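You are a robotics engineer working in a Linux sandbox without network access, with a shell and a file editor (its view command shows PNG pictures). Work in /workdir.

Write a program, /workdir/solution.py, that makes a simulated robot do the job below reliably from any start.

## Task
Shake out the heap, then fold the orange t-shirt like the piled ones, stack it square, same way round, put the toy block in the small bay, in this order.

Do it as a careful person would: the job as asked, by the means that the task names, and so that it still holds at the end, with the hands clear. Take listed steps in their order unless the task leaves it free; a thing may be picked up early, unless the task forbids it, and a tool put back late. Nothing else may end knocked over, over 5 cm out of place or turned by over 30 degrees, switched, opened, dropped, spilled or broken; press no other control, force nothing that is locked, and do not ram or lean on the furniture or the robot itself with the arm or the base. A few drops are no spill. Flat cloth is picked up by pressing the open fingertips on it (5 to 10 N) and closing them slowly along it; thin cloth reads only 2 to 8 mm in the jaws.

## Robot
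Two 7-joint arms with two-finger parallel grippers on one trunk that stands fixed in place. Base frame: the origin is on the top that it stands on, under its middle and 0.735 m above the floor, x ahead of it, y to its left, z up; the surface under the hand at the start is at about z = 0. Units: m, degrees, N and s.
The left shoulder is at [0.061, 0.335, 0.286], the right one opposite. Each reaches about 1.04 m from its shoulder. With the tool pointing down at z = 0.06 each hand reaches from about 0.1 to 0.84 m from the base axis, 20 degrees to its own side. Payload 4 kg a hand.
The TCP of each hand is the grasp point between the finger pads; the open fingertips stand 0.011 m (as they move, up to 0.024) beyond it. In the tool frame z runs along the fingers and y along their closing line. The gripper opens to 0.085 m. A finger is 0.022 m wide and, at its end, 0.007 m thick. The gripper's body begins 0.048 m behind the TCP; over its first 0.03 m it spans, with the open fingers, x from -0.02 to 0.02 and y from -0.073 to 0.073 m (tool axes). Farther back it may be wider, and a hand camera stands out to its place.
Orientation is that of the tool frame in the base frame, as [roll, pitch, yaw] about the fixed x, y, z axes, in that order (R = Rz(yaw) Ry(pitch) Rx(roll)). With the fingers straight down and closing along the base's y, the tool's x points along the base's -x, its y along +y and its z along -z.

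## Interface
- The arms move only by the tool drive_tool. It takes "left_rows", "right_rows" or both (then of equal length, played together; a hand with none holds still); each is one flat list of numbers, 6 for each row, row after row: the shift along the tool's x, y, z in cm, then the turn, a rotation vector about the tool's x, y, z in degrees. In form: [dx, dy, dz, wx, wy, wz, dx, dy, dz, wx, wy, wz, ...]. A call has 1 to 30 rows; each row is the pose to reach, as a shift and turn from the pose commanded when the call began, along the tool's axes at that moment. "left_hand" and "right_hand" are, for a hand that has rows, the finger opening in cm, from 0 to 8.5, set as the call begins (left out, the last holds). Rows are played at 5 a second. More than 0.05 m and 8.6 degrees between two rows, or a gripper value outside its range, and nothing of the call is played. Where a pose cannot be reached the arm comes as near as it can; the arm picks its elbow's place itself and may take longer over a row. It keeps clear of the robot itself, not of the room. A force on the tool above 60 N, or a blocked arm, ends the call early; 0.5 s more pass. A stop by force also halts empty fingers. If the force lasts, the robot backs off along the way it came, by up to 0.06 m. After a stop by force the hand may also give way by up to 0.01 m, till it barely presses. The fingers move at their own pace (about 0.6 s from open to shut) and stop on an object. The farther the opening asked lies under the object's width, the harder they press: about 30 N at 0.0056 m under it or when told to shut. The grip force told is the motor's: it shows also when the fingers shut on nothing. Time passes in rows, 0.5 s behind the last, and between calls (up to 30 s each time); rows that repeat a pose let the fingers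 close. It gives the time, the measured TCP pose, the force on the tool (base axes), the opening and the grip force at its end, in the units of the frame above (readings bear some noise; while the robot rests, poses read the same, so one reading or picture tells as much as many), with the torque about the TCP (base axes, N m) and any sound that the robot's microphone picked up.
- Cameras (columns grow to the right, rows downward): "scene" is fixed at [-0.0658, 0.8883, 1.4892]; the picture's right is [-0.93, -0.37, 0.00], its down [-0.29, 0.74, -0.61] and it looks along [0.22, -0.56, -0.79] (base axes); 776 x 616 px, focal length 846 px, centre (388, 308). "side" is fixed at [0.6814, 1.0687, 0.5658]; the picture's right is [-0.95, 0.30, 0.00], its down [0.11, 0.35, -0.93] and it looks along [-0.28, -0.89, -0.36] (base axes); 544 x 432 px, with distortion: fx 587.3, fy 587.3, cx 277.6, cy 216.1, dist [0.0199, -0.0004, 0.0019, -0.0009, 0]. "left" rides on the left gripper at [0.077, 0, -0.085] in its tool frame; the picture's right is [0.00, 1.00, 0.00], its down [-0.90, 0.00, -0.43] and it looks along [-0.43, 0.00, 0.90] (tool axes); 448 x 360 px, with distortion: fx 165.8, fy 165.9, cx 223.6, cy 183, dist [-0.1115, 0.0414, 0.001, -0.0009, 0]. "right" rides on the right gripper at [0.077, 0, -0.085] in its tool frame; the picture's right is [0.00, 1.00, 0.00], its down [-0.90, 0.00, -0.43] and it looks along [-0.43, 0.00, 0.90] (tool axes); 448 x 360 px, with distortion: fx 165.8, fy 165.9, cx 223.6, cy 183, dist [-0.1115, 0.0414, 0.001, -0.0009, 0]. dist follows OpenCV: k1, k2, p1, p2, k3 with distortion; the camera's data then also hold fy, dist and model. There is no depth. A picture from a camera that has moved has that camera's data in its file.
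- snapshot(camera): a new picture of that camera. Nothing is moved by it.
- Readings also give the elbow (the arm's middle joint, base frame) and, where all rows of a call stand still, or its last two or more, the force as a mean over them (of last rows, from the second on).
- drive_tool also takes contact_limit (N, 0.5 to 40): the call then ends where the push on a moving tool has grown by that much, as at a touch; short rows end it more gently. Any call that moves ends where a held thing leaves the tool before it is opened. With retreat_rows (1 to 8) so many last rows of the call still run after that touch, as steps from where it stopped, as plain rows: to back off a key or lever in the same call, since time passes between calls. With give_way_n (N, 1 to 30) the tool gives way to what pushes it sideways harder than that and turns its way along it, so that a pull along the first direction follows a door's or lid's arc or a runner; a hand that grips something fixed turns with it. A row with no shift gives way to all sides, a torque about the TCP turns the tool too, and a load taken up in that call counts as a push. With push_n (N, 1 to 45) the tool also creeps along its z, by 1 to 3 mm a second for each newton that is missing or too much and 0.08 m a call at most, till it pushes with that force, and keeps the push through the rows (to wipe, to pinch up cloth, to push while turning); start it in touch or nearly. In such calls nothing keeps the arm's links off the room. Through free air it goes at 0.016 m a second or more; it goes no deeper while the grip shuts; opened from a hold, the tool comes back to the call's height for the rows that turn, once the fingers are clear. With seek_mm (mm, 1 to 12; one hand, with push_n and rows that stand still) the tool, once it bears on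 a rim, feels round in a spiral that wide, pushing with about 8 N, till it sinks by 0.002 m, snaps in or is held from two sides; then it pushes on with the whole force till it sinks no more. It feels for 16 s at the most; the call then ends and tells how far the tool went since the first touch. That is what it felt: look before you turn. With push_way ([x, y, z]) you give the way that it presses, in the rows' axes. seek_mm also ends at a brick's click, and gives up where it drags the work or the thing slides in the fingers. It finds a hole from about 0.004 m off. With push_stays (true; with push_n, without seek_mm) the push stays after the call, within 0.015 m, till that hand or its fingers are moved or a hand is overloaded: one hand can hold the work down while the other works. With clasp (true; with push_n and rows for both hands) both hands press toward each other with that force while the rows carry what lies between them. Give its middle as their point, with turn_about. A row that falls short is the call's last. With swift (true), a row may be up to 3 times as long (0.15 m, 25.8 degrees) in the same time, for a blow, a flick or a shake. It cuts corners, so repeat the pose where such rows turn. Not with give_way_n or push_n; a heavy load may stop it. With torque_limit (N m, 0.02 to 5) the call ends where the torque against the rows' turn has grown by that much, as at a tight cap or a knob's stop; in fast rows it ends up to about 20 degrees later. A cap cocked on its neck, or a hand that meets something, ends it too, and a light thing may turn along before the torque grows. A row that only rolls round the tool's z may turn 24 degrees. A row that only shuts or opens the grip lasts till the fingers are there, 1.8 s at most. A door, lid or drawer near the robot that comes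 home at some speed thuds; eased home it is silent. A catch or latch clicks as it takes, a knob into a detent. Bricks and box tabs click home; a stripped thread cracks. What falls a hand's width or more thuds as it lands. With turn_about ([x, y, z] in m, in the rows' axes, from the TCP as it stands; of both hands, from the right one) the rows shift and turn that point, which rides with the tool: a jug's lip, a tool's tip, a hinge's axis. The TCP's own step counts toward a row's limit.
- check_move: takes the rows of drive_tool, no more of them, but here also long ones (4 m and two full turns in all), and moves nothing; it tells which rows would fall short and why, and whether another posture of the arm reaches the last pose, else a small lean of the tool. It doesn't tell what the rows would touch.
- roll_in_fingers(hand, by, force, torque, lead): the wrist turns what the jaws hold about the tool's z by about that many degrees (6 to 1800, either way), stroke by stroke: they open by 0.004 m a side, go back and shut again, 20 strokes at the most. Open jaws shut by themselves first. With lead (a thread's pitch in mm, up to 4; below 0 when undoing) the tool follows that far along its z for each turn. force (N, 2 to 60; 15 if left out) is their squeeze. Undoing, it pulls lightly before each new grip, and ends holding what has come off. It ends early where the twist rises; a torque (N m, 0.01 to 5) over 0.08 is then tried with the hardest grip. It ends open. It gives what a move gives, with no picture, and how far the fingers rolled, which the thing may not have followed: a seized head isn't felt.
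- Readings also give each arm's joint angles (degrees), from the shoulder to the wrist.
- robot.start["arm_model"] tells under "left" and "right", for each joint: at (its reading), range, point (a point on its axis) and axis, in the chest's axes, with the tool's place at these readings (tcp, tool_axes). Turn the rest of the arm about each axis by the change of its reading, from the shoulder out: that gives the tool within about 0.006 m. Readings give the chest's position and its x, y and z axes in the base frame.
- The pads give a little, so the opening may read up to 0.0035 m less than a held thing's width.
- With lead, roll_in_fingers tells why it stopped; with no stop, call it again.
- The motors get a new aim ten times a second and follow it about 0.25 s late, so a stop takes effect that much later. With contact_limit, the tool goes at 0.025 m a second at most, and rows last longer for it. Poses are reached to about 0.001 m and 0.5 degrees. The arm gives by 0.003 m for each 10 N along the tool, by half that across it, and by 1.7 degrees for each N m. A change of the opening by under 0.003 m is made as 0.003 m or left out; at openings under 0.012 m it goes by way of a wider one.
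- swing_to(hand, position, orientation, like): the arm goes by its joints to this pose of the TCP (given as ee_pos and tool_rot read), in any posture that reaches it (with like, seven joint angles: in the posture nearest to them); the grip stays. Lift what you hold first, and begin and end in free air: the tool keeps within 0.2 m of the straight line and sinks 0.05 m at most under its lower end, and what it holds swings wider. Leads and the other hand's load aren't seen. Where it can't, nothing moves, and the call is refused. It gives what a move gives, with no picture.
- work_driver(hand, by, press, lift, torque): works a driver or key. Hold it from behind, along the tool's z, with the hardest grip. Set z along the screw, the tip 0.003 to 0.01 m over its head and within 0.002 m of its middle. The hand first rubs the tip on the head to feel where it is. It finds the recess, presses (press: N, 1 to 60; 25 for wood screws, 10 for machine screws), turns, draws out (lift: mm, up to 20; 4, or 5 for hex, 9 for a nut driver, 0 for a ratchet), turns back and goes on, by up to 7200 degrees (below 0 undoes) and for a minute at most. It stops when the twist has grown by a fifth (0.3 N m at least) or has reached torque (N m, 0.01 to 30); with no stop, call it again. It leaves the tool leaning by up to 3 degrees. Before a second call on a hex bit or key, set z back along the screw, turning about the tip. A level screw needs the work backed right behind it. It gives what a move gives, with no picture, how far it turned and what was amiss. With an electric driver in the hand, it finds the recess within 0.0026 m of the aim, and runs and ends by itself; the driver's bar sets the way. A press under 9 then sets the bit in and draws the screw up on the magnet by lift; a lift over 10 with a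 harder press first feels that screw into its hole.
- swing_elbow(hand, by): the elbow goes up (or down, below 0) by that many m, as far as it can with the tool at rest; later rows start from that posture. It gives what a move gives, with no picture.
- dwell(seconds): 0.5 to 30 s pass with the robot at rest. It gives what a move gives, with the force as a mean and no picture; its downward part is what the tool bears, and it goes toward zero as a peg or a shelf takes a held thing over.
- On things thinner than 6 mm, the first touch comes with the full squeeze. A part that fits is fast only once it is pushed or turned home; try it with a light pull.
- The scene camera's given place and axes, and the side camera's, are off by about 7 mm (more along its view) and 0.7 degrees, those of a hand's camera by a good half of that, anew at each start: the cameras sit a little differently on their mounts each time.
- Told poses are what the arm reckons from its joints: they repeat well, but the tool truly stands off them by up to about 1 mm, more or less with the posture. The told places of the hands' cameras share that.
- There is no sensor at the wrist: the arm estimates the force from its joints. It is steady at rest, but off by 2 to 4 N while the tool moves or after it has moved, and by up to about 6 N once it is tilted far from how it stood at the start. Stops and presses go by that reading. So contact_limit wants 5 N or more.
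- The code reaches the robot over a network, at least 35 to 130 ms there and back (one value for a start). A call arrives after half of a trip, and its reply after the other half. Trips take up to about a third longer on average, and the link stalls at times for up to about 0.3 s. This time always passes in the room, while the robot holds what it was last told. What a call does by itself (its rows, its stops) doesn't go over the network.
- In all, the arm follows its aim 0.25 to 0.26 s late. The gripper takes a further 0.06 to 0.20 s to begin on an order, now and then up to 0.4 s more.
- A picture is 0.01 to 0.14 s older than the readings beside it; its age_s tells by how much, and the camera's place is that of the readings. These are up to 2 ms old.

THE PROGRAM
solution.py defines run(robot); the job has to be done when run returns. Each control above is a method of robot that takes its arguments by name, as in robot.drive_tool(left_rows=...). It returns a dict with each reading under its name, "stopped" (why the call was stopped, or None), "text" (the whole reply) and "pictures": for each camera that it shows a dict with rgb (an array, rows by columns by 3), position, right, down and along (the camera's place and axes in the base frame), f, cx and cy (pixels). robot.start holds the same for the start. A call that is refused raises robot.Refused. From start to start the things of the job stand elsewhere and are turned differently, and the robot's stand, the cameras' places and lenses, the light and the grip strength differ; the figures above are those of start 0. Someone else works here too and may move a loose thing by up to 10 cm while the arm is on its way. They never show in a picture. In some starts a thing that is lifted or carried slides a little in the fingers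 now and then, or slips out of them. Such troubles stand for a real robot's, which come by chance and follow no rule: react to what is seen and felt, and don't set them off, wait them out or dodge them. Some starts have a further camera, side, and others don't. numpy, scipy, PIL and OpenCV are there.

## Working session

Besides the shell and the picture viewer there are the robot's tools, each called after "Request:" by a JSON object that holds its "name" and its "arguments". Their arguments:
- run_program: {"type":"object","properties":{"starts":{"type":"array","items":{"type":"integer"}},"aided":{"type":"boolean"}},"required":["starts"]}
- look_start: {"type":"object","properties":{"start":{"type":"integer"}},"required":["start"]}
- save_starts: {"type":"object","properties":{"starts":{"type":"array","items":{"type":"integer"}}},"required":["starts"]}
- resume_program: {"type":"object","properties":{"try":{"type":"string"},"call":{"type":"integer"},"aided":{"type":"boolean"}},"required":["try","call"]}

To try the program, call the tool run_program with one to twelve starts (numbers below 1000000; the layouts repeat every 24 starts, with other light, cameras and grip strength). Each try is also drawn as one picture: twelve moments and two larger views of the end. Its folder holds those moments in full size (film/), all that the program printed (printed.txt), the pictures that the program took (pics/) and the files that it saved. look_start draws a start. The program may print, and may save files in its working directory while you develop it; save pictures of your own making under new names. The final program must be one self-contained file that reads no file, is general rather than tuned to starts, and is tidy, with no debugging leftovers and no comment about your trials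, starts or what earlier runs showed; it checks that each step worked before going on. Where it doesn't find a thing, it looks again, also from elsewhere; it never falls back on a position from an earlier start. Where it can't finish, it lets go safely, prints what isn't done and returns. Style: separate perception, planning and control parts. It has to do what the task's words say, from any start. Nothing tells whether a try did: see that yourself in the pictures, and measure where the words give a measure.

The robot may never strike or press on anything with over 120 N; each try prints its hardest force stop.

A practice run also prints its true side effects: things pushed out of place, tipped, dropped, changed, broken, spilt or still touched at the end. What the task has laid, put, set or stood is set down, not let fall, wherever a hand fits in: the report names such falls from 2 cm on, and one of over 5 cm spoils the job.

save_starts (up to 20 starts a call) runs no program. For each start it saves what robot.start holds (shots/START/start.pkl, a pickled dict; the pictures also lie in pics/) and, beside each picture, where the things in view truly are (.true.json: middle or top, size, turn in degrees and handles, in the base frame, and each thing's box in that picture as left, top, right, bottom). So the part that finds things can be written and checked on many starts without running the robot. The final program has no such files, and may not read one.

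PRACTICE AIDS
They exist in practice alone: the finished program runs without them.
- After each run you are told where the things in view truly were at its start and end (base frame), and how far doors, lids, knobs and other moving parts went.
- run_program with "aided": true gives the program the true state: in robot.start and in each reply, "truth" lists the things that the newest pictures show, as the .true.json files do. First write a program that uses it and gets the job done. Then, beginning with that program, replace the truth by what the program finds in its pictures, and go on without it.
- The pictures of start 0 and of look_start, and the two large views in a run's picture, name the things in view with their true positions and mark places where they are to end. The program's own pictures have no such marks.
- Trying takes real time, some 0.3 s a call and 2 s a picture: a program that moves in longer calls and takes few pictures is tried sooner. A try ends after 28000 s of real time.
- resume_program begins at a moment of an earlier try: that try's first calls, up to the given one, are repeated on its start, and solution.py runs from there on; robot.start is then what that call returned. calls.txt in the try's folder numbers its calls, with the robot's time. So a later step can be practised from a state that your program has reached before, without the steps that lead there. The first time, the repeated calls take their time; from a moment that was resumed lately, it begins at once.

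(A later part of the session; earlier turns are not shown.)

Request:
{"name": "run_program", "arguments": {"starts": [5185,5212,5237,5264,5289,5315,5340,5366,5391,5420,5446,5471], "aided": true}}

```text
start 5185: the program ran to its end; ended at 339 s after 171 calls; force stops 0; side effects: none; picture: runs/032_start5185/film.png
truly, at the start (base frame, m): orange t-shirt middle [0.698, 0.218, 0.032], its own corners (two of the hem, then the upper outer ends) [[0.62, 0.207, 0.001], [0.691, 0.221, 0.001], [0.755, 0.123, 0.001], [0.638, 0.29, 0.001]], the middle of its top edge [0.784, 0.201, 0.005], 20% lying open; toy block middle [0.369, 0.419, 0.02], turned -85.0 degrees; small bay top [0.234, -0.377, 0.005], turned -78.0 degrees; folded teal t-shirt middle [0.399, -0.337, 0.036], turned -76.0 degrees; folded blue t-shirt middle [0.413, -0.336, 0.015], turned -79.0 degrees; memory tray middle [0.37, -0.347, 0.009], turned -78.0 degrees; blue towel middle [0.727, -0.267, 0.01], its own corners [[0.596, -0.451, 0.001], [0.817, -0.49, 0.001], [0.802, -0.039, 0.001], [0.628, -0.077, 0.001]], 59% lying open
truly, at the end (base frame, m): orange t-shirt middle [0.385, -0.346, 0.06], its own corners (two of the hem, then the upper outer ends) [[0.479, -0.27, 0.052], [0.516, -0.39, 0.058], [0.442, -0.307, 0.057], [0.399, -0.383, 0.069]], the middle of its top edge [0.482, -0.318, 0.052], 27% lying open; toy block middle [0.233, -0.379, 0.025], turned 103.0 degrees; small bay top [0.234, -0.377, 0.005], turned -78.0 degrees; folded teal t-shirt middle [0.399, -0.337, 0.036], turned -76.0 degrees; memory tray middle [0.37, -0.347, 0.009], turned -78.0 degrees; folded blue t-shirt middle [0.413, -0.336, 0.015], turned -79.0 degrees
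The shirt is folded and stacked, and the block is in the small bay.

start 5212: the program ran to its end; ended at 252 s after 125 calls; force stops 0; side effects: none; picture: runs/032_start5212/film.png
truly, at the start (base frame, m): orange t-shirt middle [0.723, 0.197, 0.032], its own corners (two of the hem, then the upper outer ends) [[0.643, 0.199, 0.001], [0.716, 0.201, 0.001], [0.763, 0.094, 0.001], [0.675, 0.278, 0.001]], the middle of its top edge [0.804, 0.167, 0.005], 21% lying open; toy block middle [0.382, 0.432, 0.02], turned -116.0 degrees; small bay top [0.252, -0.299, 0.005], turned -76.0 degrees; folded teal t-shirt middle [0.417, -0.256, 0.036], turned -75.0 degrees; folded blue t-shirt middle [0.43, -0.254, 0.015], turned -78.0 degrees; memory tray middle [0.387, -0.266, 0.009], turned -76.0 degrees; blue towel middle [0.727, -0.267, 0.01], its own corners [[0.596, -0.451, 0.001], [0.817, -0.49, 0.001], [0.802, -0.039, 0.001], [0.628, -0.077, 0.001]], 59% lying open; packet of price tags middle [0.871, -0.003, 0.025], turned -93.0 degrees; packet of drawing pins middle [0.875, -0.116, 0.021], turned -87.0 degrees
truly, at the end (base frame, m): orange t-shirt middle [0.407, -0.261, 0.061], its own corners (two of the hem, then the upper outer ends) [[0.491, -0.19, 0.055], [0.52, -0.305, 0.055], [0.46, -0.232, 0.065], [0.447, -0.291, 0.07]], the middle of its top edge [0.503, -0.229, 0.055], 27% lying open; toy block middle [0.255, -0.303, 0.025], turned -166.0 degrees; small bay top [0.252, -0.299, 0.005], turned -76.0 degrees; folded teal t-shirt middle [0.416, -0.256, 0.036], turned -75.0 degrees; memory tray middle [0.387, -0.266, 0.009], turned -76.0 degrees; folded blue t-shirt middle [0.43, -0.254, 0.015], turned -78.0 degrees
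The shirt is folded and stacked, and the block is in the small bay.

start 5237: the program ran to its end; ended at 242 s after 120 calls; force stops 0; side effects: none; picture: runs/032_start5237/film.png
truly, at the start (base frame, m): orange t-shirt middle [0.716, 0.005, 0.032], its own corners (two of the hem, then the upper outer ends) [[0.637, 0.004, 0.001], [0.71, 0.009, 0.001], [0.762, -0.095, 0.001], [0.664, 0.084, 0.001]], the middle of its top edge [0.799, -0.021, 0.005], 21% lying open; toy block middle [0.37, 0.342, 0.02], turned -108.0 degrees; small bay top [0.261, -0.289, 0.005], turned -111.0 degrees; folded teal t-shirt middle [0.421, -0.347, 0.036], turned -110.0 degrees; folded blue t-shirt middle [0.427, -0.356, 0.015], turned -113.0 degrees; memory tray middle [0.39, -0.339, 0.009], turned -111.0 degrees; blue towel middle [0.727, -0.367, 0.01], its own corners [[0.596, -0.551, 0.001], [0.817, -0.59, 0.001], [0.802, -0.139, 0.001], [0.628, -0.177, 0.001]], 59% lying open; packet of drawing pins middle [0.875, -0.216, 0.021], turned -87.0 degrees
truly, at the end (base frame, m): orange t-shirt middle [0.414, -0.35, 0.059], its own corners (two of the hem, then the upper outer ends) [[0.521, -0.33, 0.055], [0.485, -0.442, 0.053], [0.489, -0.359, 0.058], [0.43, -0.39, 0.065]], the middle of its top edge [0.511, -0.388, 0.048], 28% lying open; toy block middle [0.264, -0.294, 0.025], turned 159.0 degrees; small bay top [0.261, -0.289, 0.005], turned -111.0 degrees; folded teal t-shirt middle [0.421, -0.347, 0.036], turned -110.0 degrees; memory tray middle [0.39, -0.339, 0.009], turned -111.0 degrees; folded blue t-shirt middle [0.427, -0.356, 0.015], turned -113.0 degrees; brown shipping box back bottom flap middle [0.011, -0.391, -0.123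], turned to 0.0 degrees (shut 90.0, open 0.0)
truly, parts that move: brown shipping box left bottom flap turns from 90 (shut) to 0 (open) degrees: 0 at the start, 0 to 0 on the way, 0 at the end; brown shipping box front bottom flap turns from 90 (shut) to 0 (open) degrees: 0 at the start, 0 to 0 on the way, 0 at the end; brown shipping box back bottom flap turns from 90 (shut) to 0 (open) degrees: 0 at the start, 0 to 0 on the way, 0 at the end
The shirt is folded and stacked, and the block is in the small bay.

start 5264: the program ran to its end; ended at 252 s after 128 calls; force stops 0; side effects: none; picture: runs/032_start5264/film.png
truly, at the start (base frame, m): orange t-shirt middle [0.581, 0.02, 0.032], its own corners (two of the hem, then the upper outer ends) [[0.507, -0.01, 0.001], [0.573, 0.021, 0.001], [0.659, -0.058, 0.001], [0.504, 0.075, 0.001]], the middle of its top edge [0.668, 0.025, 0.005], 21% lying open; toy block middle [0.314, 0.282, 0.02], turned -72.0 degrees; small bay top [0.189, -0.429, 0.005], turned -81.0 degrees; folded teal t-shirt middle [0.357, -0.4, 0.036], turned -80.0 degrees; folded blue t-shirt middle [0.371, -0.4, 0.015], turned -83.0 degrees; memory tray middle [0.327, -0.408, 0.009], turned -81.0 degrees; blue towel middle [0.677, -0.417, 0.01], its own corners [[0.546, -0.601, 0.001], [0.767, -0.64, 0.001], [0.752, -0.189, 0.001], [0.578, -0.227, 0.001]], 59% lying open; packet of drawing pins middle [0.825, -0.266, 0.021], turned -87.0 degrees
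truly, at the end (base frame, m): orange t-shirt middle [0.349, -0.407, 0.061], its own corners (two of the hem, then the upper outer ends) [[0.441, -0.352, 0.056], [0.446, -0.413, 0.06], [0.396, -0.366, 0.067], [0.384, -0.454, 0.064]], the middle of its top edge [0.458, -0.399, 0.052], 26% lying open; toy block middle [0.194, -0.431, 0.025], turned 99.0 degrees; small bay top [0.189, -0.429, 0.005], turned -81.0 degrees; folded teal t-shirt middle [0.357, -0.4, 0.036], turned -80.0 degrees; memory tray middle [0.327, -0.408, 0.009], turned -81.0 degrees; folded blue t-shirt middle [0.371, -0.4, 0.015], turned -83.0 degrees
The shirt is folded and stacked, and the block is in the small bay.

start 5289: the program ran to its end; ended at 256 s after 128 calls; force stops 0; side effects: none; picture: runs/032_start5289/film.png
truly, at the start (base frame, m): orange t-shirt middle [0.666, 0.212, 0.032], its own corners (two of the hem, then the upper outer ends) [[0.592, 0.184, 0.001], [0.659, 0.213, 0.001], [0.743, 0.132, 0.001], [0.591, 0.269, 0.001]], the middle of its top edge [0.753, 0.215, 0.005], 20% lying open; toy block middle [0.356, 0.425, 0.02], turned -79.0 degrees; small bay top [0.244, -0.36, 0.005], turned -91.0 degrees; folded teal t-shirt middle [0.414, -0.36, 0.036], turned -90.0 degrees; folded blue t-shirt middle [0.424, -0.369, 0.015], turned -93.0 degrees
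truly, at the end (base frame, m): orange t-shirt middle [0.4, -0.363, 0.059], its own corners (two of the hem, then the upper outer ends) [[0.5, -0.34, 0.058], [0.499, -0.392, 0.053], [0.454, -0.323, 0.061], [0.427, -0.418, 0.07]], the middle of its top edge [0.505, -0.351, 0.057], 26% lying open; toy block middle [0.244, -0.36, 0.025], turned 88.0 degrees; small bay top [0.244, -0.36, 0.005], turned -91.0 degrees; folded teal t-shirt middle [0.414, -0.36, 0.036], turned -90.0 degrees; memory tray middle [0.383, -0.363, 0.009], turned -91.0 degrees; folded blue t-shirt middle [0.424, -0.369, 0.015], turned -93.0 degrees
The shirt is folded and stacked, and the block is in the small bay.

start 5315: the program ran to its end; ended at 246 s after 123 calls; force stops 0; side effects: none; picture: runs/032_start5315/film.png
truly, at the start (base frame, m): orange t-shirt middle [0.686, 0.171, 0.032], its own corners (two of the hem, then the upper outer ends) [[0.607, 0.175, 0.001], [0.68, 0.175, 0.001], [0.724, 0.067, 0.001], [0.64, 0.254, 0.001]], the middle of its top edge [0.767, 0.139, 0.005], 21% lying open; toy block middle [0.382, 0.447, 0.02], turned -84.0 degrees; small bay top [0.211, -0.342, 0.005], turned -95.0 degrees; packet of labels middle [0.871, 0.332, 0.025], turned -93.0 degrees; folded teal t-shirt middle [0.381, -0.353, 0.036], turned -94.0 degrees; packet of paper clips middle [0.875, 0.223, 0.021], turned -87.0 degrees; folded blue t-shirt middle [0.391, -0.365, 0.015], turned -96.0 degrees
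truly, at the end (base frame, m): orange t-shirt middle [0.373, -0.357, 0.059], its own corners (two of the hem, then the upper outer ends) [[0.472, -0.316, 0.058], [0.47, -0.423, 0.053], [0.427, -0.341, 0.057], [0.417, -0.389, 0.067]], the middle of its top edge [0.474, -0.364, 0.052], 28% lying open; toy block middle [0.213, -0.345, 0.025], turned 175.0 degrees; small bay top [0.211, -0.342, 0.005], turned -95.0 degrees; folded teal t-shirt middle [0.381, -0.353, 0.036], turned -94.0 degrees; memory tray middle [0.35, -0.354, 0.009], turned -95.0 degrees; folded blue t-shirt middle [0.391, -0.365, 0.015], turned -96.0 degrees; brown shipping box back bottom flap middle [0.011, -0.291, -0.123], turned to 0.0 degrees (shut 90.0, open 0.0)
truly, parts that move: brown shipping box left bottom flap turns from 90 (shut) to 0 (open) degrees: 0 at the start, 0 to 0 on the way, 0 at the end; brown shipping box front bottom flap turns from 90 (shut) to 0 (open) degrees: 0 at the start, 0 to 0 on the way, 0 at the end; brown shipping box back bottom flap turns from 90 (shut) to 0 (open) degrees: 0 at the start, 0 to 0 on the way, 0 at the end
The shirt is folded and stacked, and the block is in the small bay.

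start 5340: the program ran to its end; ended at 355 s after 177 calls; force stops 0; side effects: none; picture: runs/032_start5340/film.png
truly, at the start (base frame, m): orange t-shirt middle [0.687, 0.152, 0.032], its own corners (two of the hem, then the upper outer ends) [[0.608, 0.145, 0.001], [0.68, 0.156, 0.001], [0.74, 0.056, 0.001], [0.629, 0.227, 0.001]], the middle of its top edge [0.771, 0.133, 0.005], 20% lying open; toy block middle [0.383, 0.411, 0.02], turned -107.0 degrees; small bay top [0.218, -0.324, 0.005], turned -104.0 degrees; folded teal t-shirt middle [0.384, -0.362, 0.036], turned -103.0 degrees; folded blue t-shirt middle [0.392, -0.374, 0.015], turned -105.0 degrees; memory tray middle [0.353, -0.357, 0.009], turned -104.0 degrees; blue towel middle [0.727, -0.317, 0.01], its own corners [[0.596, -0.501, 0.001], [0.817, -0.54, 0.001], [0.802, -0.089, 0.001], [0.628, -0.127, 0.001]], 59% lying open
truly, at the end (base frame, m): orange t-shirt middle [0.38, -0.361, 0.06], its own corners (two of the hem, then the upper outer ends) [[0.476, -0.343, 0.052], [0.453, -0.42, 0.053], [0.442, -0.323, 0.062], [0.405, -0.416, 0.067]], the middle of its top edge [0.492, -0.391, 0.048], 27% lying open; toy block middle [0.224, -0.324, 0.025], turned 166.0 degrees; small bay top [0.218, -0.324, 0.005], turned -104.0 degrees; folded teal t-shirt middle [0.384, -0.362, 0.036], turned -103.0 degrees; memory tray middle [0.353, -0.357, 0.009], turned -104.0 degrees; folded blue t-shirt middle [0.392, -0.374, 0.015], turned -105.0 degrees
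The shirt is folded and stacked, and the block is in the small bay.

start 5366: the program ran to its end; ended at 276 s after 136 calls; force stops 0; side effects: none; picture: runs/032_start5366/film.png
truly, at the start (base frame, m): orange t-shirt middle [0.651, 0.115, 0.032], its own corners (two of the hem, then the upper outer ends) [[0.577, 0.087, 0.001], [0.644, 0.116, 0.001], [0.728, 0.035, 0.001], [0.576, 0.172, 0.001]], the middle of its top edge [0.738, 0.118, 0.005], 21% lying open; toy block middle [0.313, 0.389, 0.02], turned -116.0 degrees; small bay top [0.208, -0.293, 0.005], turned -103.0 degrees; folded teal t-shirt middle [0.375, -0.329, 0.036], turned -102.0 degrees; folded blue t-shirt middle [0.382, -0.342, 0.015], turned -105.0 degrees; memory tray middle [0.344, -0.325, 0.009], turned -103.0 degrees; blue towel middle [0.677, -0.317, 0.01], its own corners [[0.546, -0.501, 0.001], [0.767, -0.54, 0.001], [0.752, -0.089, 0.001], [0.578, -0.127, 0.001]], 59% lying open
truly, at the end (base frame, m): orange t-shirt middle [0.37, -0.328, 0.06], its own corners (two of the hem, then the upper outer ends) [[0.467, -0.324, 0.056], [0.449, -0.417, 0.058], [0.42, -0.306, 0.061], [0.402, -0.376, 0.067]], the middle of its top edge [0.467, -0.364, 0.048], 27% lying open; toy block middle [0.214, -0.296, 0.025], turned -103.0 degrees; small bay top [0.208, -0.293, 0.005], turned -103.0 degrees; folded teal t-shirt middle [0.375, -0.329, 0.036], turned -102.0 degrees; memory tray middle [0.344, -0.325, 0.009], turned -103.0 degrees; folded blue t-shirt middle [0.382, -0.342, 0.015], turned -105.0 degrees
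The shirt is folded and stacked, and the block is in the small bay.

start 5391: the program ran to its end; ended at 260 s after 125 calls; force stops 0; side effects: none; picture: runs/032_start5391/film.png
truly, at the start (base frame, m): orange t-shirt middle [0.62, 0.034, 0.032], its own corners (two of the hem, then the upper outer ends) [[0.542, 0.021, 0.001], [0.613, 0.037, 0.001], [0.679, -0.059, 0.001], [0.557, 0.104, 0.001]], the middle of its top edge [0.706, 0.02, 0.005], 20% lying open; toy block middle [0.385, 0.367, 0.02], turned -74.0 degrees; small bay top [0.243, -0.357, 0.005], turned -92.0 degrees; folded teal t-shirt middle [0.413, -0.359, 0.036], turned -91.0 degrees; folded blue t-shirt middle [0.424, -0.369, 0.015], turned -93.0 degrees; memory tray middle [0.382, -0.362, 0.009], turned -92.0 degrees
truly, at the end (base frame, m): orange t-shirt middle [0.4, -0.364, 0.06], its own corners (two of the hem, then the upper outer ends) [[0.48, -0.333, 0.059], [0.499, -0.398, 0.062], [0.463, -0.327, 0.069], [0.425, -0.425, 0.062]], the middle of its top edge [0.499, -0.368, 0.056], 26% lying open; toy block middle [0.246, -0.361, 0.025], turned -91.0 degrees; small bay top [0.243, -0.357, 0.005], turned -92.0 degrees; folded teal t-shirt middle [0.413, -0.359, 0.036], turned -91.0 degrees; memory tray middle [0.382, -0.362, 0.009], turned -92.0 degrees; folded blue t-shirt middle [0.424, -0.369, 0.015], turned -93.0 degrees; brown shipping box back bottom flap middle [0.011, -0.391, -0.123], turned to 0.0 degrees (shut 90.0, open 0.0)
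truly, parts that move: brown shipping box left bottom flap turns from 90 (shut) to 0 (open) degrees: 0 at the start, 0 to 0 on the way, 0 at the end; brown shipping box front bottom flap turns from 90 (shut) to 0 (open) degrees: 0 at the start, 0 to 0 on the way, 0 at the end; brown shipping box back bottom flap turns from 90 (shut) to 0 (open) degrees: 0 at the start, 0 to 0 on the way, 0 at the end
The shirt is folded and stacked, and the block is in the small bay.

start 5420: the program ran to its end; ended at 247 s after 120 calls; force stops 0; side effects: none; picture: runs/032_start5420/film.png
truly, at the start (base frame, m): orange t-shirt middle [0.633, 0.013, 0.032], its own corners (two of the hem, then the upper outer ends) [[0.555, 0.001, 0.001], [0.626, 0.016, 0.001], [0.691, -0.081, 0.001], [0.572, 0.084, 0.001]], the middle of its top edge [0.719, -0.003, 0.005], 20% lying open; toy block middle [0.387, 0.272, 0.02], turned -116.0 degrees; small bay top [0.267, -0.573, 0.005], turned -87.0 degrees; folded teal t-shirt middle [0.437, -0.561, 0.036], turned -86.0 degrees; folded blue t-shirt middle [0.451, -0.566, 0.015], turned -89.0 degrees
truly, at the end (base frame, m): orange t-shirt middle [0.423, -0.562, 0.06], its own corners (two of the hem, then the upper outer ends) [[0.514, -0.507, 0.056], [0.536, -0.625, 0.055], [0.481, -0.538, 0.061], [0.455, -0.595, 0.067]], the middle of its top edge [0.525, -0.549, 0.05], 27% lying open; toy block middle [0.27, -0.578, 0.025], turned 93.0 degrees; small bay top [0.267, -0.573, 0.005], turned -87.0 degrees; folded teal t-shirt middle [0.437, -0.561, 0.036], turned -86.0 degrees; memory tray middle [0.406, -0.566, 0.009], turned -87.0 degrees; folded blue t-shirt middle [0.451, -0.566, 0.015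], turned -89.0 degrees
The shirt is folded and stacked, and the block is in the small bay.

start 5446: the program ran to its end; ended at 269 s after 131 calls; force stops 0; side effects: none; picture: runs/032_start5446/film.png
truly, at the start (base frame, m): orange t-shirt middle [0.68, -0.056, 0.032], its own corners (two of the hem, then the upper outer ends) [[0.601, -0.06, 0.001], [0.673, -0.052, 0.001], [0.729, -0.154, 0.001], [0.625, 0.021, 0.001]], the middle of its top edge [0.764, -0.078, 0.005], 20% lying open; toy block middle [0.38, 0.27, 0.02], turned -108.0 degrees; small bay top [0.245, -0.483, 0.005], turned -80.0 degrees; folded teal t-shirt middle [0.412, -0.45, 0.036], turned -79.0 degrees; folded blue t-shirt middle [0.426, -0.449, 0.015], turned -81.0 degrees; memory tray middle [0.382, -0.459, 0.009], turned -80.0 degrees
truly, at the end (base frame, m): orange t-shirt middle [0.401, -0.452, 0.061], its own corners (two of the hem, then the upper outer ends) [[0.483, -0.397, 0.051], [0.509, -0.475, 0.063], [0.435, -0.413, 0.065], [0.447, -0.477, 0.075]], the middle of its top edge [0.503, -0.44, 0.055], 26% lying open; toy block middle [0.251, -0.485, 0.025], turned 10.0 degrees; small bay top [0.245, -0.483, 0.005], turned -80.0 degrees; folded teal t-shirt middle [0.412, -0.45, 0.036], turned -79.0 degrees; memory tray middle [0.382, -0.459, 0.009], turned -80.0 degrees; folded blue t-shirt middle [0.426, -0.449, 0.015], turned -81.0 degrees
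The shirt is folded and stacked, and the block is in the small bay.

start 5471: the program ran to its end; ended at 245 s after 123 calls; force stops 0; side effects: none; picture: runs/032_start5471/film.png
truly, at the start (base frame, m): orange t-shirt middle [0.597, 0.271, 0.032], its own corners (two of the hem, then the upper outer ends) [[0.518, 0.274, 0.001], [0.59, 0.275, 0.001], [0.637, 0.168, 0.001], [0.549, 0.353, 0.001]], the middle of its top edge [0.678, 0.241, 0.005], 21% lying open; toy block middle [0.302, 0.579, 0.02], turned -81.0 degrees; small bay top [0.173, -0.102, 0.005], turned -98.0 degrees; folded teal t-shirt middle [0.342, -0.122, 0.036], turned -97.0 degrees; folded blue t-shirt middle [0.351, -0.137, 0.015], turned -99.0 degrees; memory tray middle [0.311, -0.121, 0.009], turned -98.0 degrees
truly, at the end (base frame, m): orange t-shirt middle [0.331, -0.126, 0.06], its own corners (two of the hem, then the upper outer ends) [[0.431, -0.105, 0.059], [0.416, -0.193, 0.064], [0.391, -0.112, 0.061], [0.372, -0.147, 0.064]], the middle of its top edge [0.429, -0.139, 0.055], 27% lying open; toy block middle [0.177, -0.107, 0.025], turned 173.0 degrees; small bay top [0.173, -0.102, 0.005], turned -98.0 degrees; folded teal t-shirt middle [0.342, -0.122, 0.036], turned -97.0 degrees; memory tray middle [0.311, -0.121, 0.009], turned -98.0 degrees; folded blue t-shirt middle [0.351, -0.137, 0.015], turned -99.0 degrees; brown shipping box back bottom flap middle [-0.039, -0.141, -0.123], turned to 0.0 degrees (shut 90.0, open 0.0); brown shipping box right bottom flap middle [-0.035, -0.176, -0.13], turned to -0.0 degrees (shut 90.0, open 0.0)
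truly, parts that move: brown shipping box left bottom flap turns from 90 (shut) to 0 (open) degrees: 0 at the start, 0 to 0 on the way, 0 at the end; brown shipping box front bottom flap turns from 90 (shut) to 0 (open) degrees: 0 at the start, 0 to 0 on the way, 0 at the end; brown shipping box back bottom flap turns from 90 (shut) to 0 (open) degrees: 0 at the start, 0 to 0 on the way, 0 at the end; brown shipping box right bottom flap turns from 90 (shut) to 0 (open) degrees: -0 at the start, -0 to -0 on the way, -0 at the end
The shirt is folded and stacked, and the block is in the small bay.
```

```bash
cd /workdir; grep -n "SETBACK\|CRASH\|leant" runs/032_start*/log.txt; python -m tools.overlay 032;  python -m tools.hem 032 | tail -2; python -m tools.lateral 032 | tail -2; python -m tools.pinches 032; python -m tools.strips 032; cp out/a.png out/b.png; python -m tools.fin 032
```

```text
032 5185/ 1  206  193  213  208  196  187    6    6    3    9   11   10    8   11  -14  -11   81    5
032 5212/ 4  207  197  218  207  197  191   11    5    1    5   15    9    5    8   -6   -7   83   -0
032 5237/ 5  212  197  220  212  202  194    9    5    0   10   13    8    6   10    2  -10   82    0
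032 5264/ 8  211  183  221  193  202  176    8    5    2    6   12    9    7    9   -1  -12   83    0
032 5289/ 9  206  188  219  203  198  182   11    5    1   10   15    9    6   13   -6   -4   82    0
032 5315/11  206  204  215  213  197  197    7    4    2    5   11    7    7    9   -5   -7   87    0
032 5340/12  222  186  229  190  210  178    7    3    1    1   12    7    7    5    3    6   85   -0
032 5366/14  211  197  222  209  202  190    9    6    3    6   13   10    7   10    4   -2   83   -2
032 5391/15  206  185  217  195  198  179   10    2    1    8   14    6    5   10   -4  -13   81    0
032 5420/20  205  191  220  206  197  188   11    7    3   11   15    8    8   11  -10   -6   79    1
032 5446/22  207  192  212  199  196  184    5    2    3    6   11    6    7    9   -5   -1   83    1
032 5471/23  206  193  220  204  197  187   12    5    3    8   17    9    7    9   -1   -6   80    0
             fit  fit  min  min  pct  pct outF outL outB outR pF   pL   pB   pR  offA offL fill turn
mean        209  192  219  203  199  186    9    5    2    7   13    8    7    9   -4   -6   82    0
sd            5    6    4    7    4    6    2    1    1    3    2    1    1    2    5    5    2    1
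mean  397  412  392  392   68   82   -5 |  198  208   -3   -5   90  105   19 |  209  221  198  201  158  134  206
sd      7    5   10    6    9   15    3 |    5    4    3    6   10   16   10 |    5    4    8    6    9   12    6
mean  171   18  -19   47  -43   -1 |  178   25  -14   49  -42    3 |  193   41  -51   30  -38   -0
sd     10    5    7    8   15    6 |    6    7    7    7   15    7 |    6   10   18   10   12    7
032 5185 1 len 0.282 L 3.5 R 3.5 | False len 0.366 twist 7
032 5212 4 len 0.287 L 0.0 2.0 R 3.3 | True len 0.393 twist -0
032 5237 5 len 0.277 L 2.2 R 3.6 | True len 0.400 twist 1
032 5264 8 len 0.281 L 3.2 R 2.9 | True len 0.415 twist -1
032 5289 9 len 0.279 L 1.9 R 3.2 | True len 0.402 twist 1
032 5315 11 len 0.284 L 2.3 R 2.9 | True len 0.400 twist 2
032 5340 12 len 0.281 L 1.5 2.8 R 3.2 | False len 0.340 twist 6
032 5366 14 len 0.279 L 0.0 1.6 2.0 R 2.0 | True len 0.393 twist -0
032 5391 15 len 0.282 L 2.4 R 2.7 | True len 0.400 twist 0
032 5420 20 len 0.279 L 3.2 R 4.9 | True len 0.403 twist -0
032 5446 22 len 0.271 L 3.3 R 2.1 | True len 0.385 twist 0
032 5471 23 len 0.282 L 1.9 R 2.5 | True len 0.389 twist -2
5185 T 207x193 all [217 210] w [171 180 193 201 206 204] off [-7 -6] 1.7 | box 78,96 -113,78 -110,-77 93,-97 neck [85 -2] top 83 open 0.27
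5212 T 207x197 all [220 210] w [186 183 198 202 210 206] off [-5 -2] -1.2 | box 77,94 -102,89 -101,-87 78,-101 neck [90  4] top 88 open 0.27
5237 T 211x199 all [222 215] w [179 183 195 208 213 211] off [ 0 -4] -0.8 | box -102,83 -100,-84 96,-106 85,91 neck [99 -8] top 80 open 0.28
5264 T 212x183 all [222 195] w [177 175 183 186 192 188] off [-1 -8] -2.4 | box 96,74 -98,81 -101,-86 93,-103 neck [100 -17] top 83 open 0.26
5289 T 206x189 all [220 204] w [174 178 184 192 202 198] off [-7 -1] 0.5 | box 78,90 -107,83 -103,-84 90,-89 neck [91  9] top 83 open 0.26
5315 T 207x205 all [216 215] w [193 193 207 209 213 215] off [-5 -4] -1.0 | box 80,99 -103,80 -97,-93 84,-103 neck [94 -4] top 82 open 0.28
5340 T 223x187 all [231 193] w [178 181 186 192 192 181] off [3 3] -0.5 | box -98,83 -101,-86 101,-87 97,95 neck [112  -4] top 79 open 0.27
5366 T 211x199 all [225 210] w [185 186 194 205 209 206] off [0 1] -4.7 | box -93,90 -101,-79 87,-98 93,82 neck [ 97 -15] top 83 open 0.27
5391 T 206x186 all [218 195] w [174 172 186 194 194 182] off [-5 -5] -1.7 | box -106,82 -100,-83 89,-100 85,70 neck [86 -7] top 85 open 0.26
5420 T 206x191 all [220 211] w [182 171 189 199 208 207] off [-8  0] 0.9 | box 75,98 -109,84 -110,-78 88,-92 neck [89  6] top 87 open 0.27
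5446 T 206x192 all [214 200] w [190 182 196 196 193 192] off [-5  3] 1.2 | box 79,90 -95,91 -102,-89 88,-90 neck [91 -8] top 83 open 0.26
5471 T 207x195 all [222 206] w [175 181 193 201 205 205] off [-5 -5] -0.0 | box -104,75 -107,-83 80,-105 73,95 neck [88 -6] top 87 open 0.27
```

View /workdir/out/a.png

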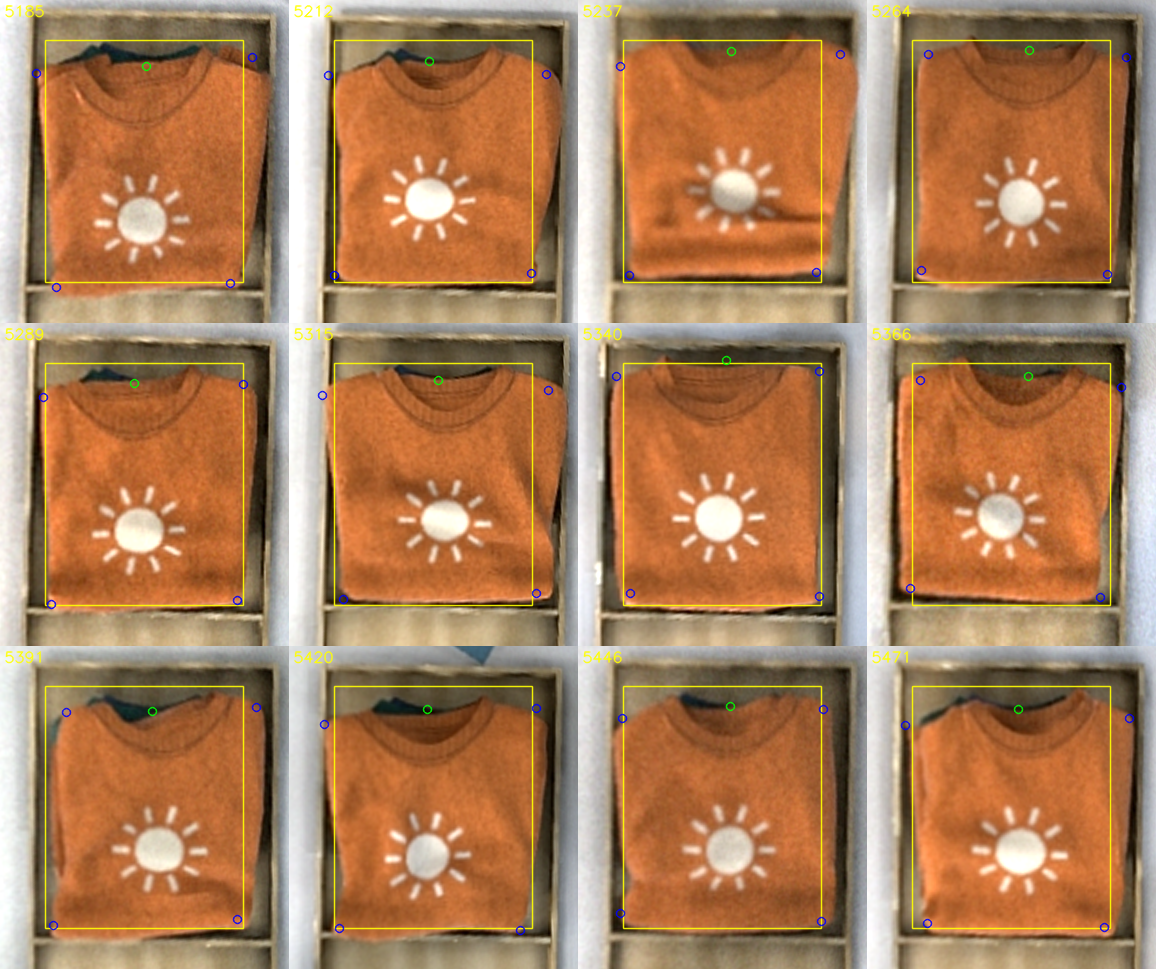

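View /workdir/out/b.png

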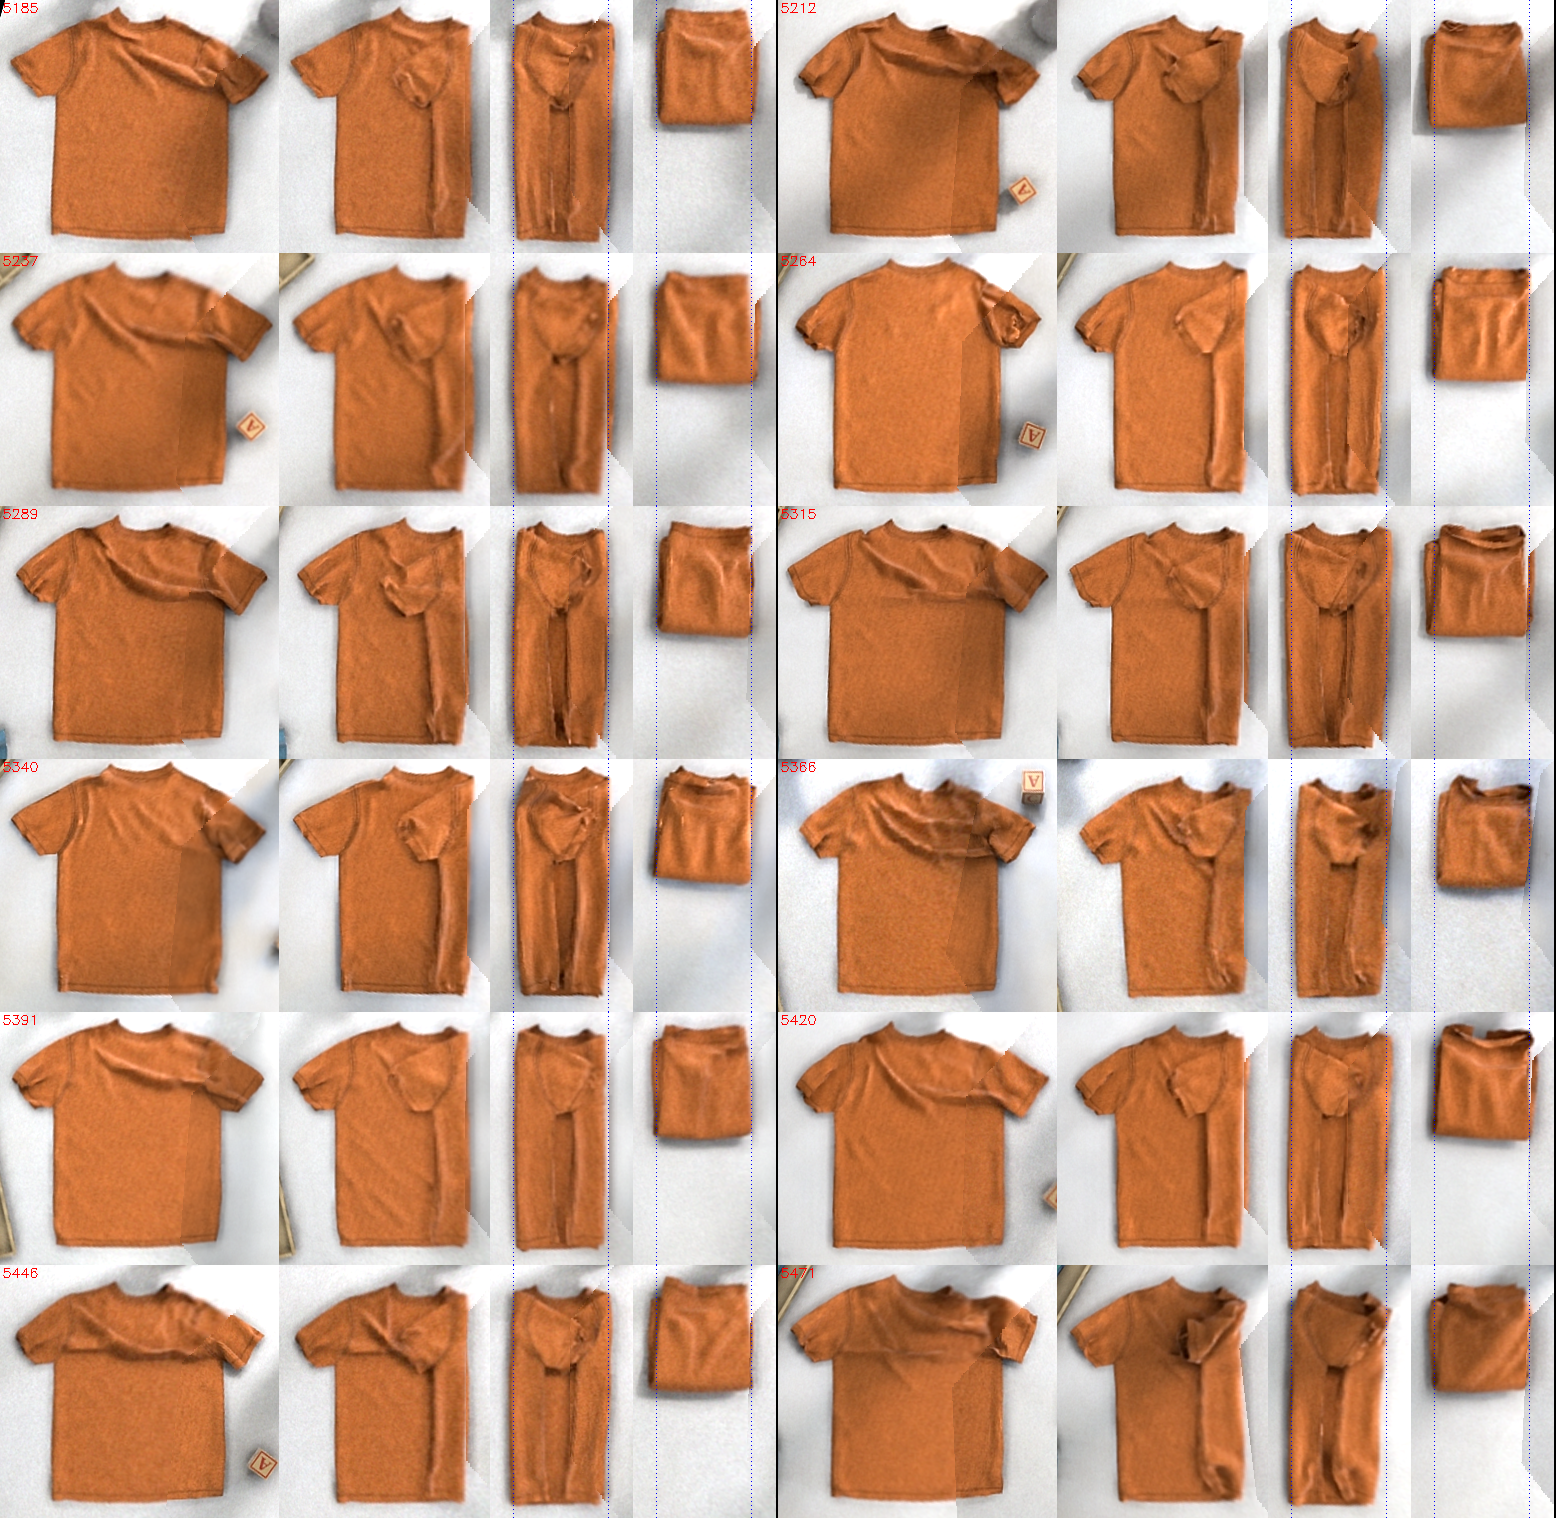

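View /workdir/runs/032_start5289/film.png

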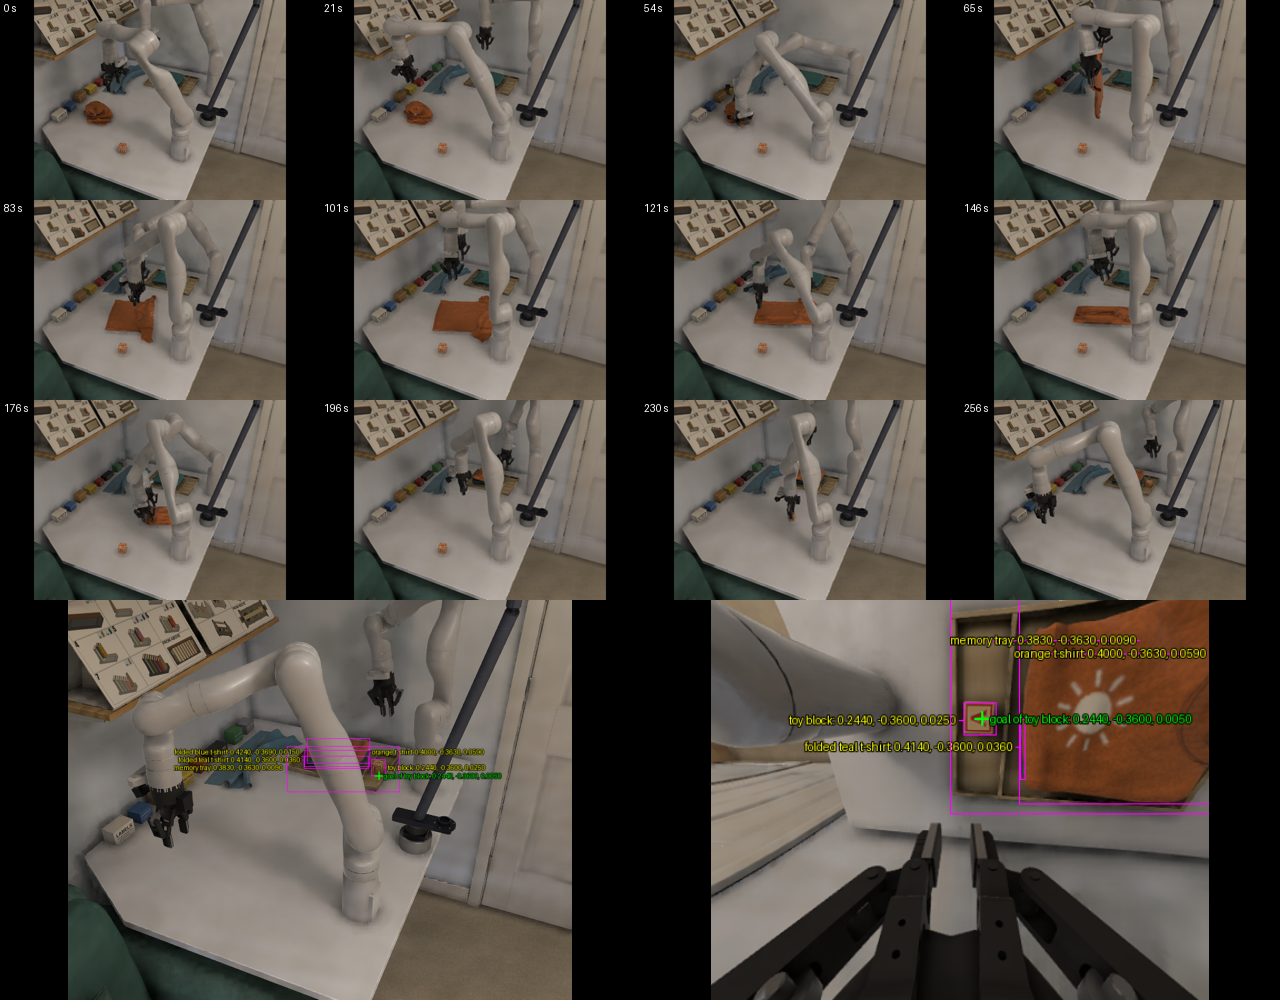

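```bash
cd /workdir && python -m tools.shoulder 032 5185 5340 && cp out/a.png out/c1.png && python -m tools.shoulder 031 5159 && cp out/a.png out/c2.png && python -m tools.shoulder 030 4727 4752 && python -c "
import cv2,numpy as np
cv2.imwrite('out/b.png',np.vstack([cv2.imread(f'out/{n}.png') for n in ('c1','c2','a')]))"; ls runs/032_start5289/ runs/032_start5289/film runs/032_start5289/pics | head -80
```

```text
runs/032_start5289/:
block_left.pkl
blockb_left.pkl
calls.txt
film
film.png
log.txt
pics
printed.txt
s1_left.pkl
s1_right.pkl
s1b_left.pkl
s1b_right.pkl
s1c_left.pkl
s1c_right.pkl
s3_left.pkl
s3_right.pkl
s3b_left.pkl
s3b_right.pkl
s4_left.pkl
s4_right.pkl
s5_right.pkl
s6_right.pkl
solution.py
stack_right.pkl
sv_left.pkl
sv_right.pkl
svb_right.pkl

runs/032_start5289/film:
00_0s.png
01_21s.png
02_54s.png
03_65s.png
04_83s.png
05_101s.png
06_121s.png
07_146s.png
08_176s.png
09_196s.png
10_230s.png
11_256s.png

runs/032_start5289/pics:
000_left.json
000_left.png
000_right.json
000_right.png
000_scene.json
000_scene.png
000_side.json
000_side.png
010_left.json
010_left.png
011_right.json
011_right.png
014_right.json
014_right.png
017_left.json
017_left.png
018_right.json
018_right.png
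040_left.json
040_left.png
041_right.json
041_right.png
057_left.json
057_left.png
058_right.json
058_right.png
074_left.json
074_left.png
075_right.json
075_right.png
090_left.json
090_left.png
091_right.json
091_right.png
103_left.json
103_left.png
```

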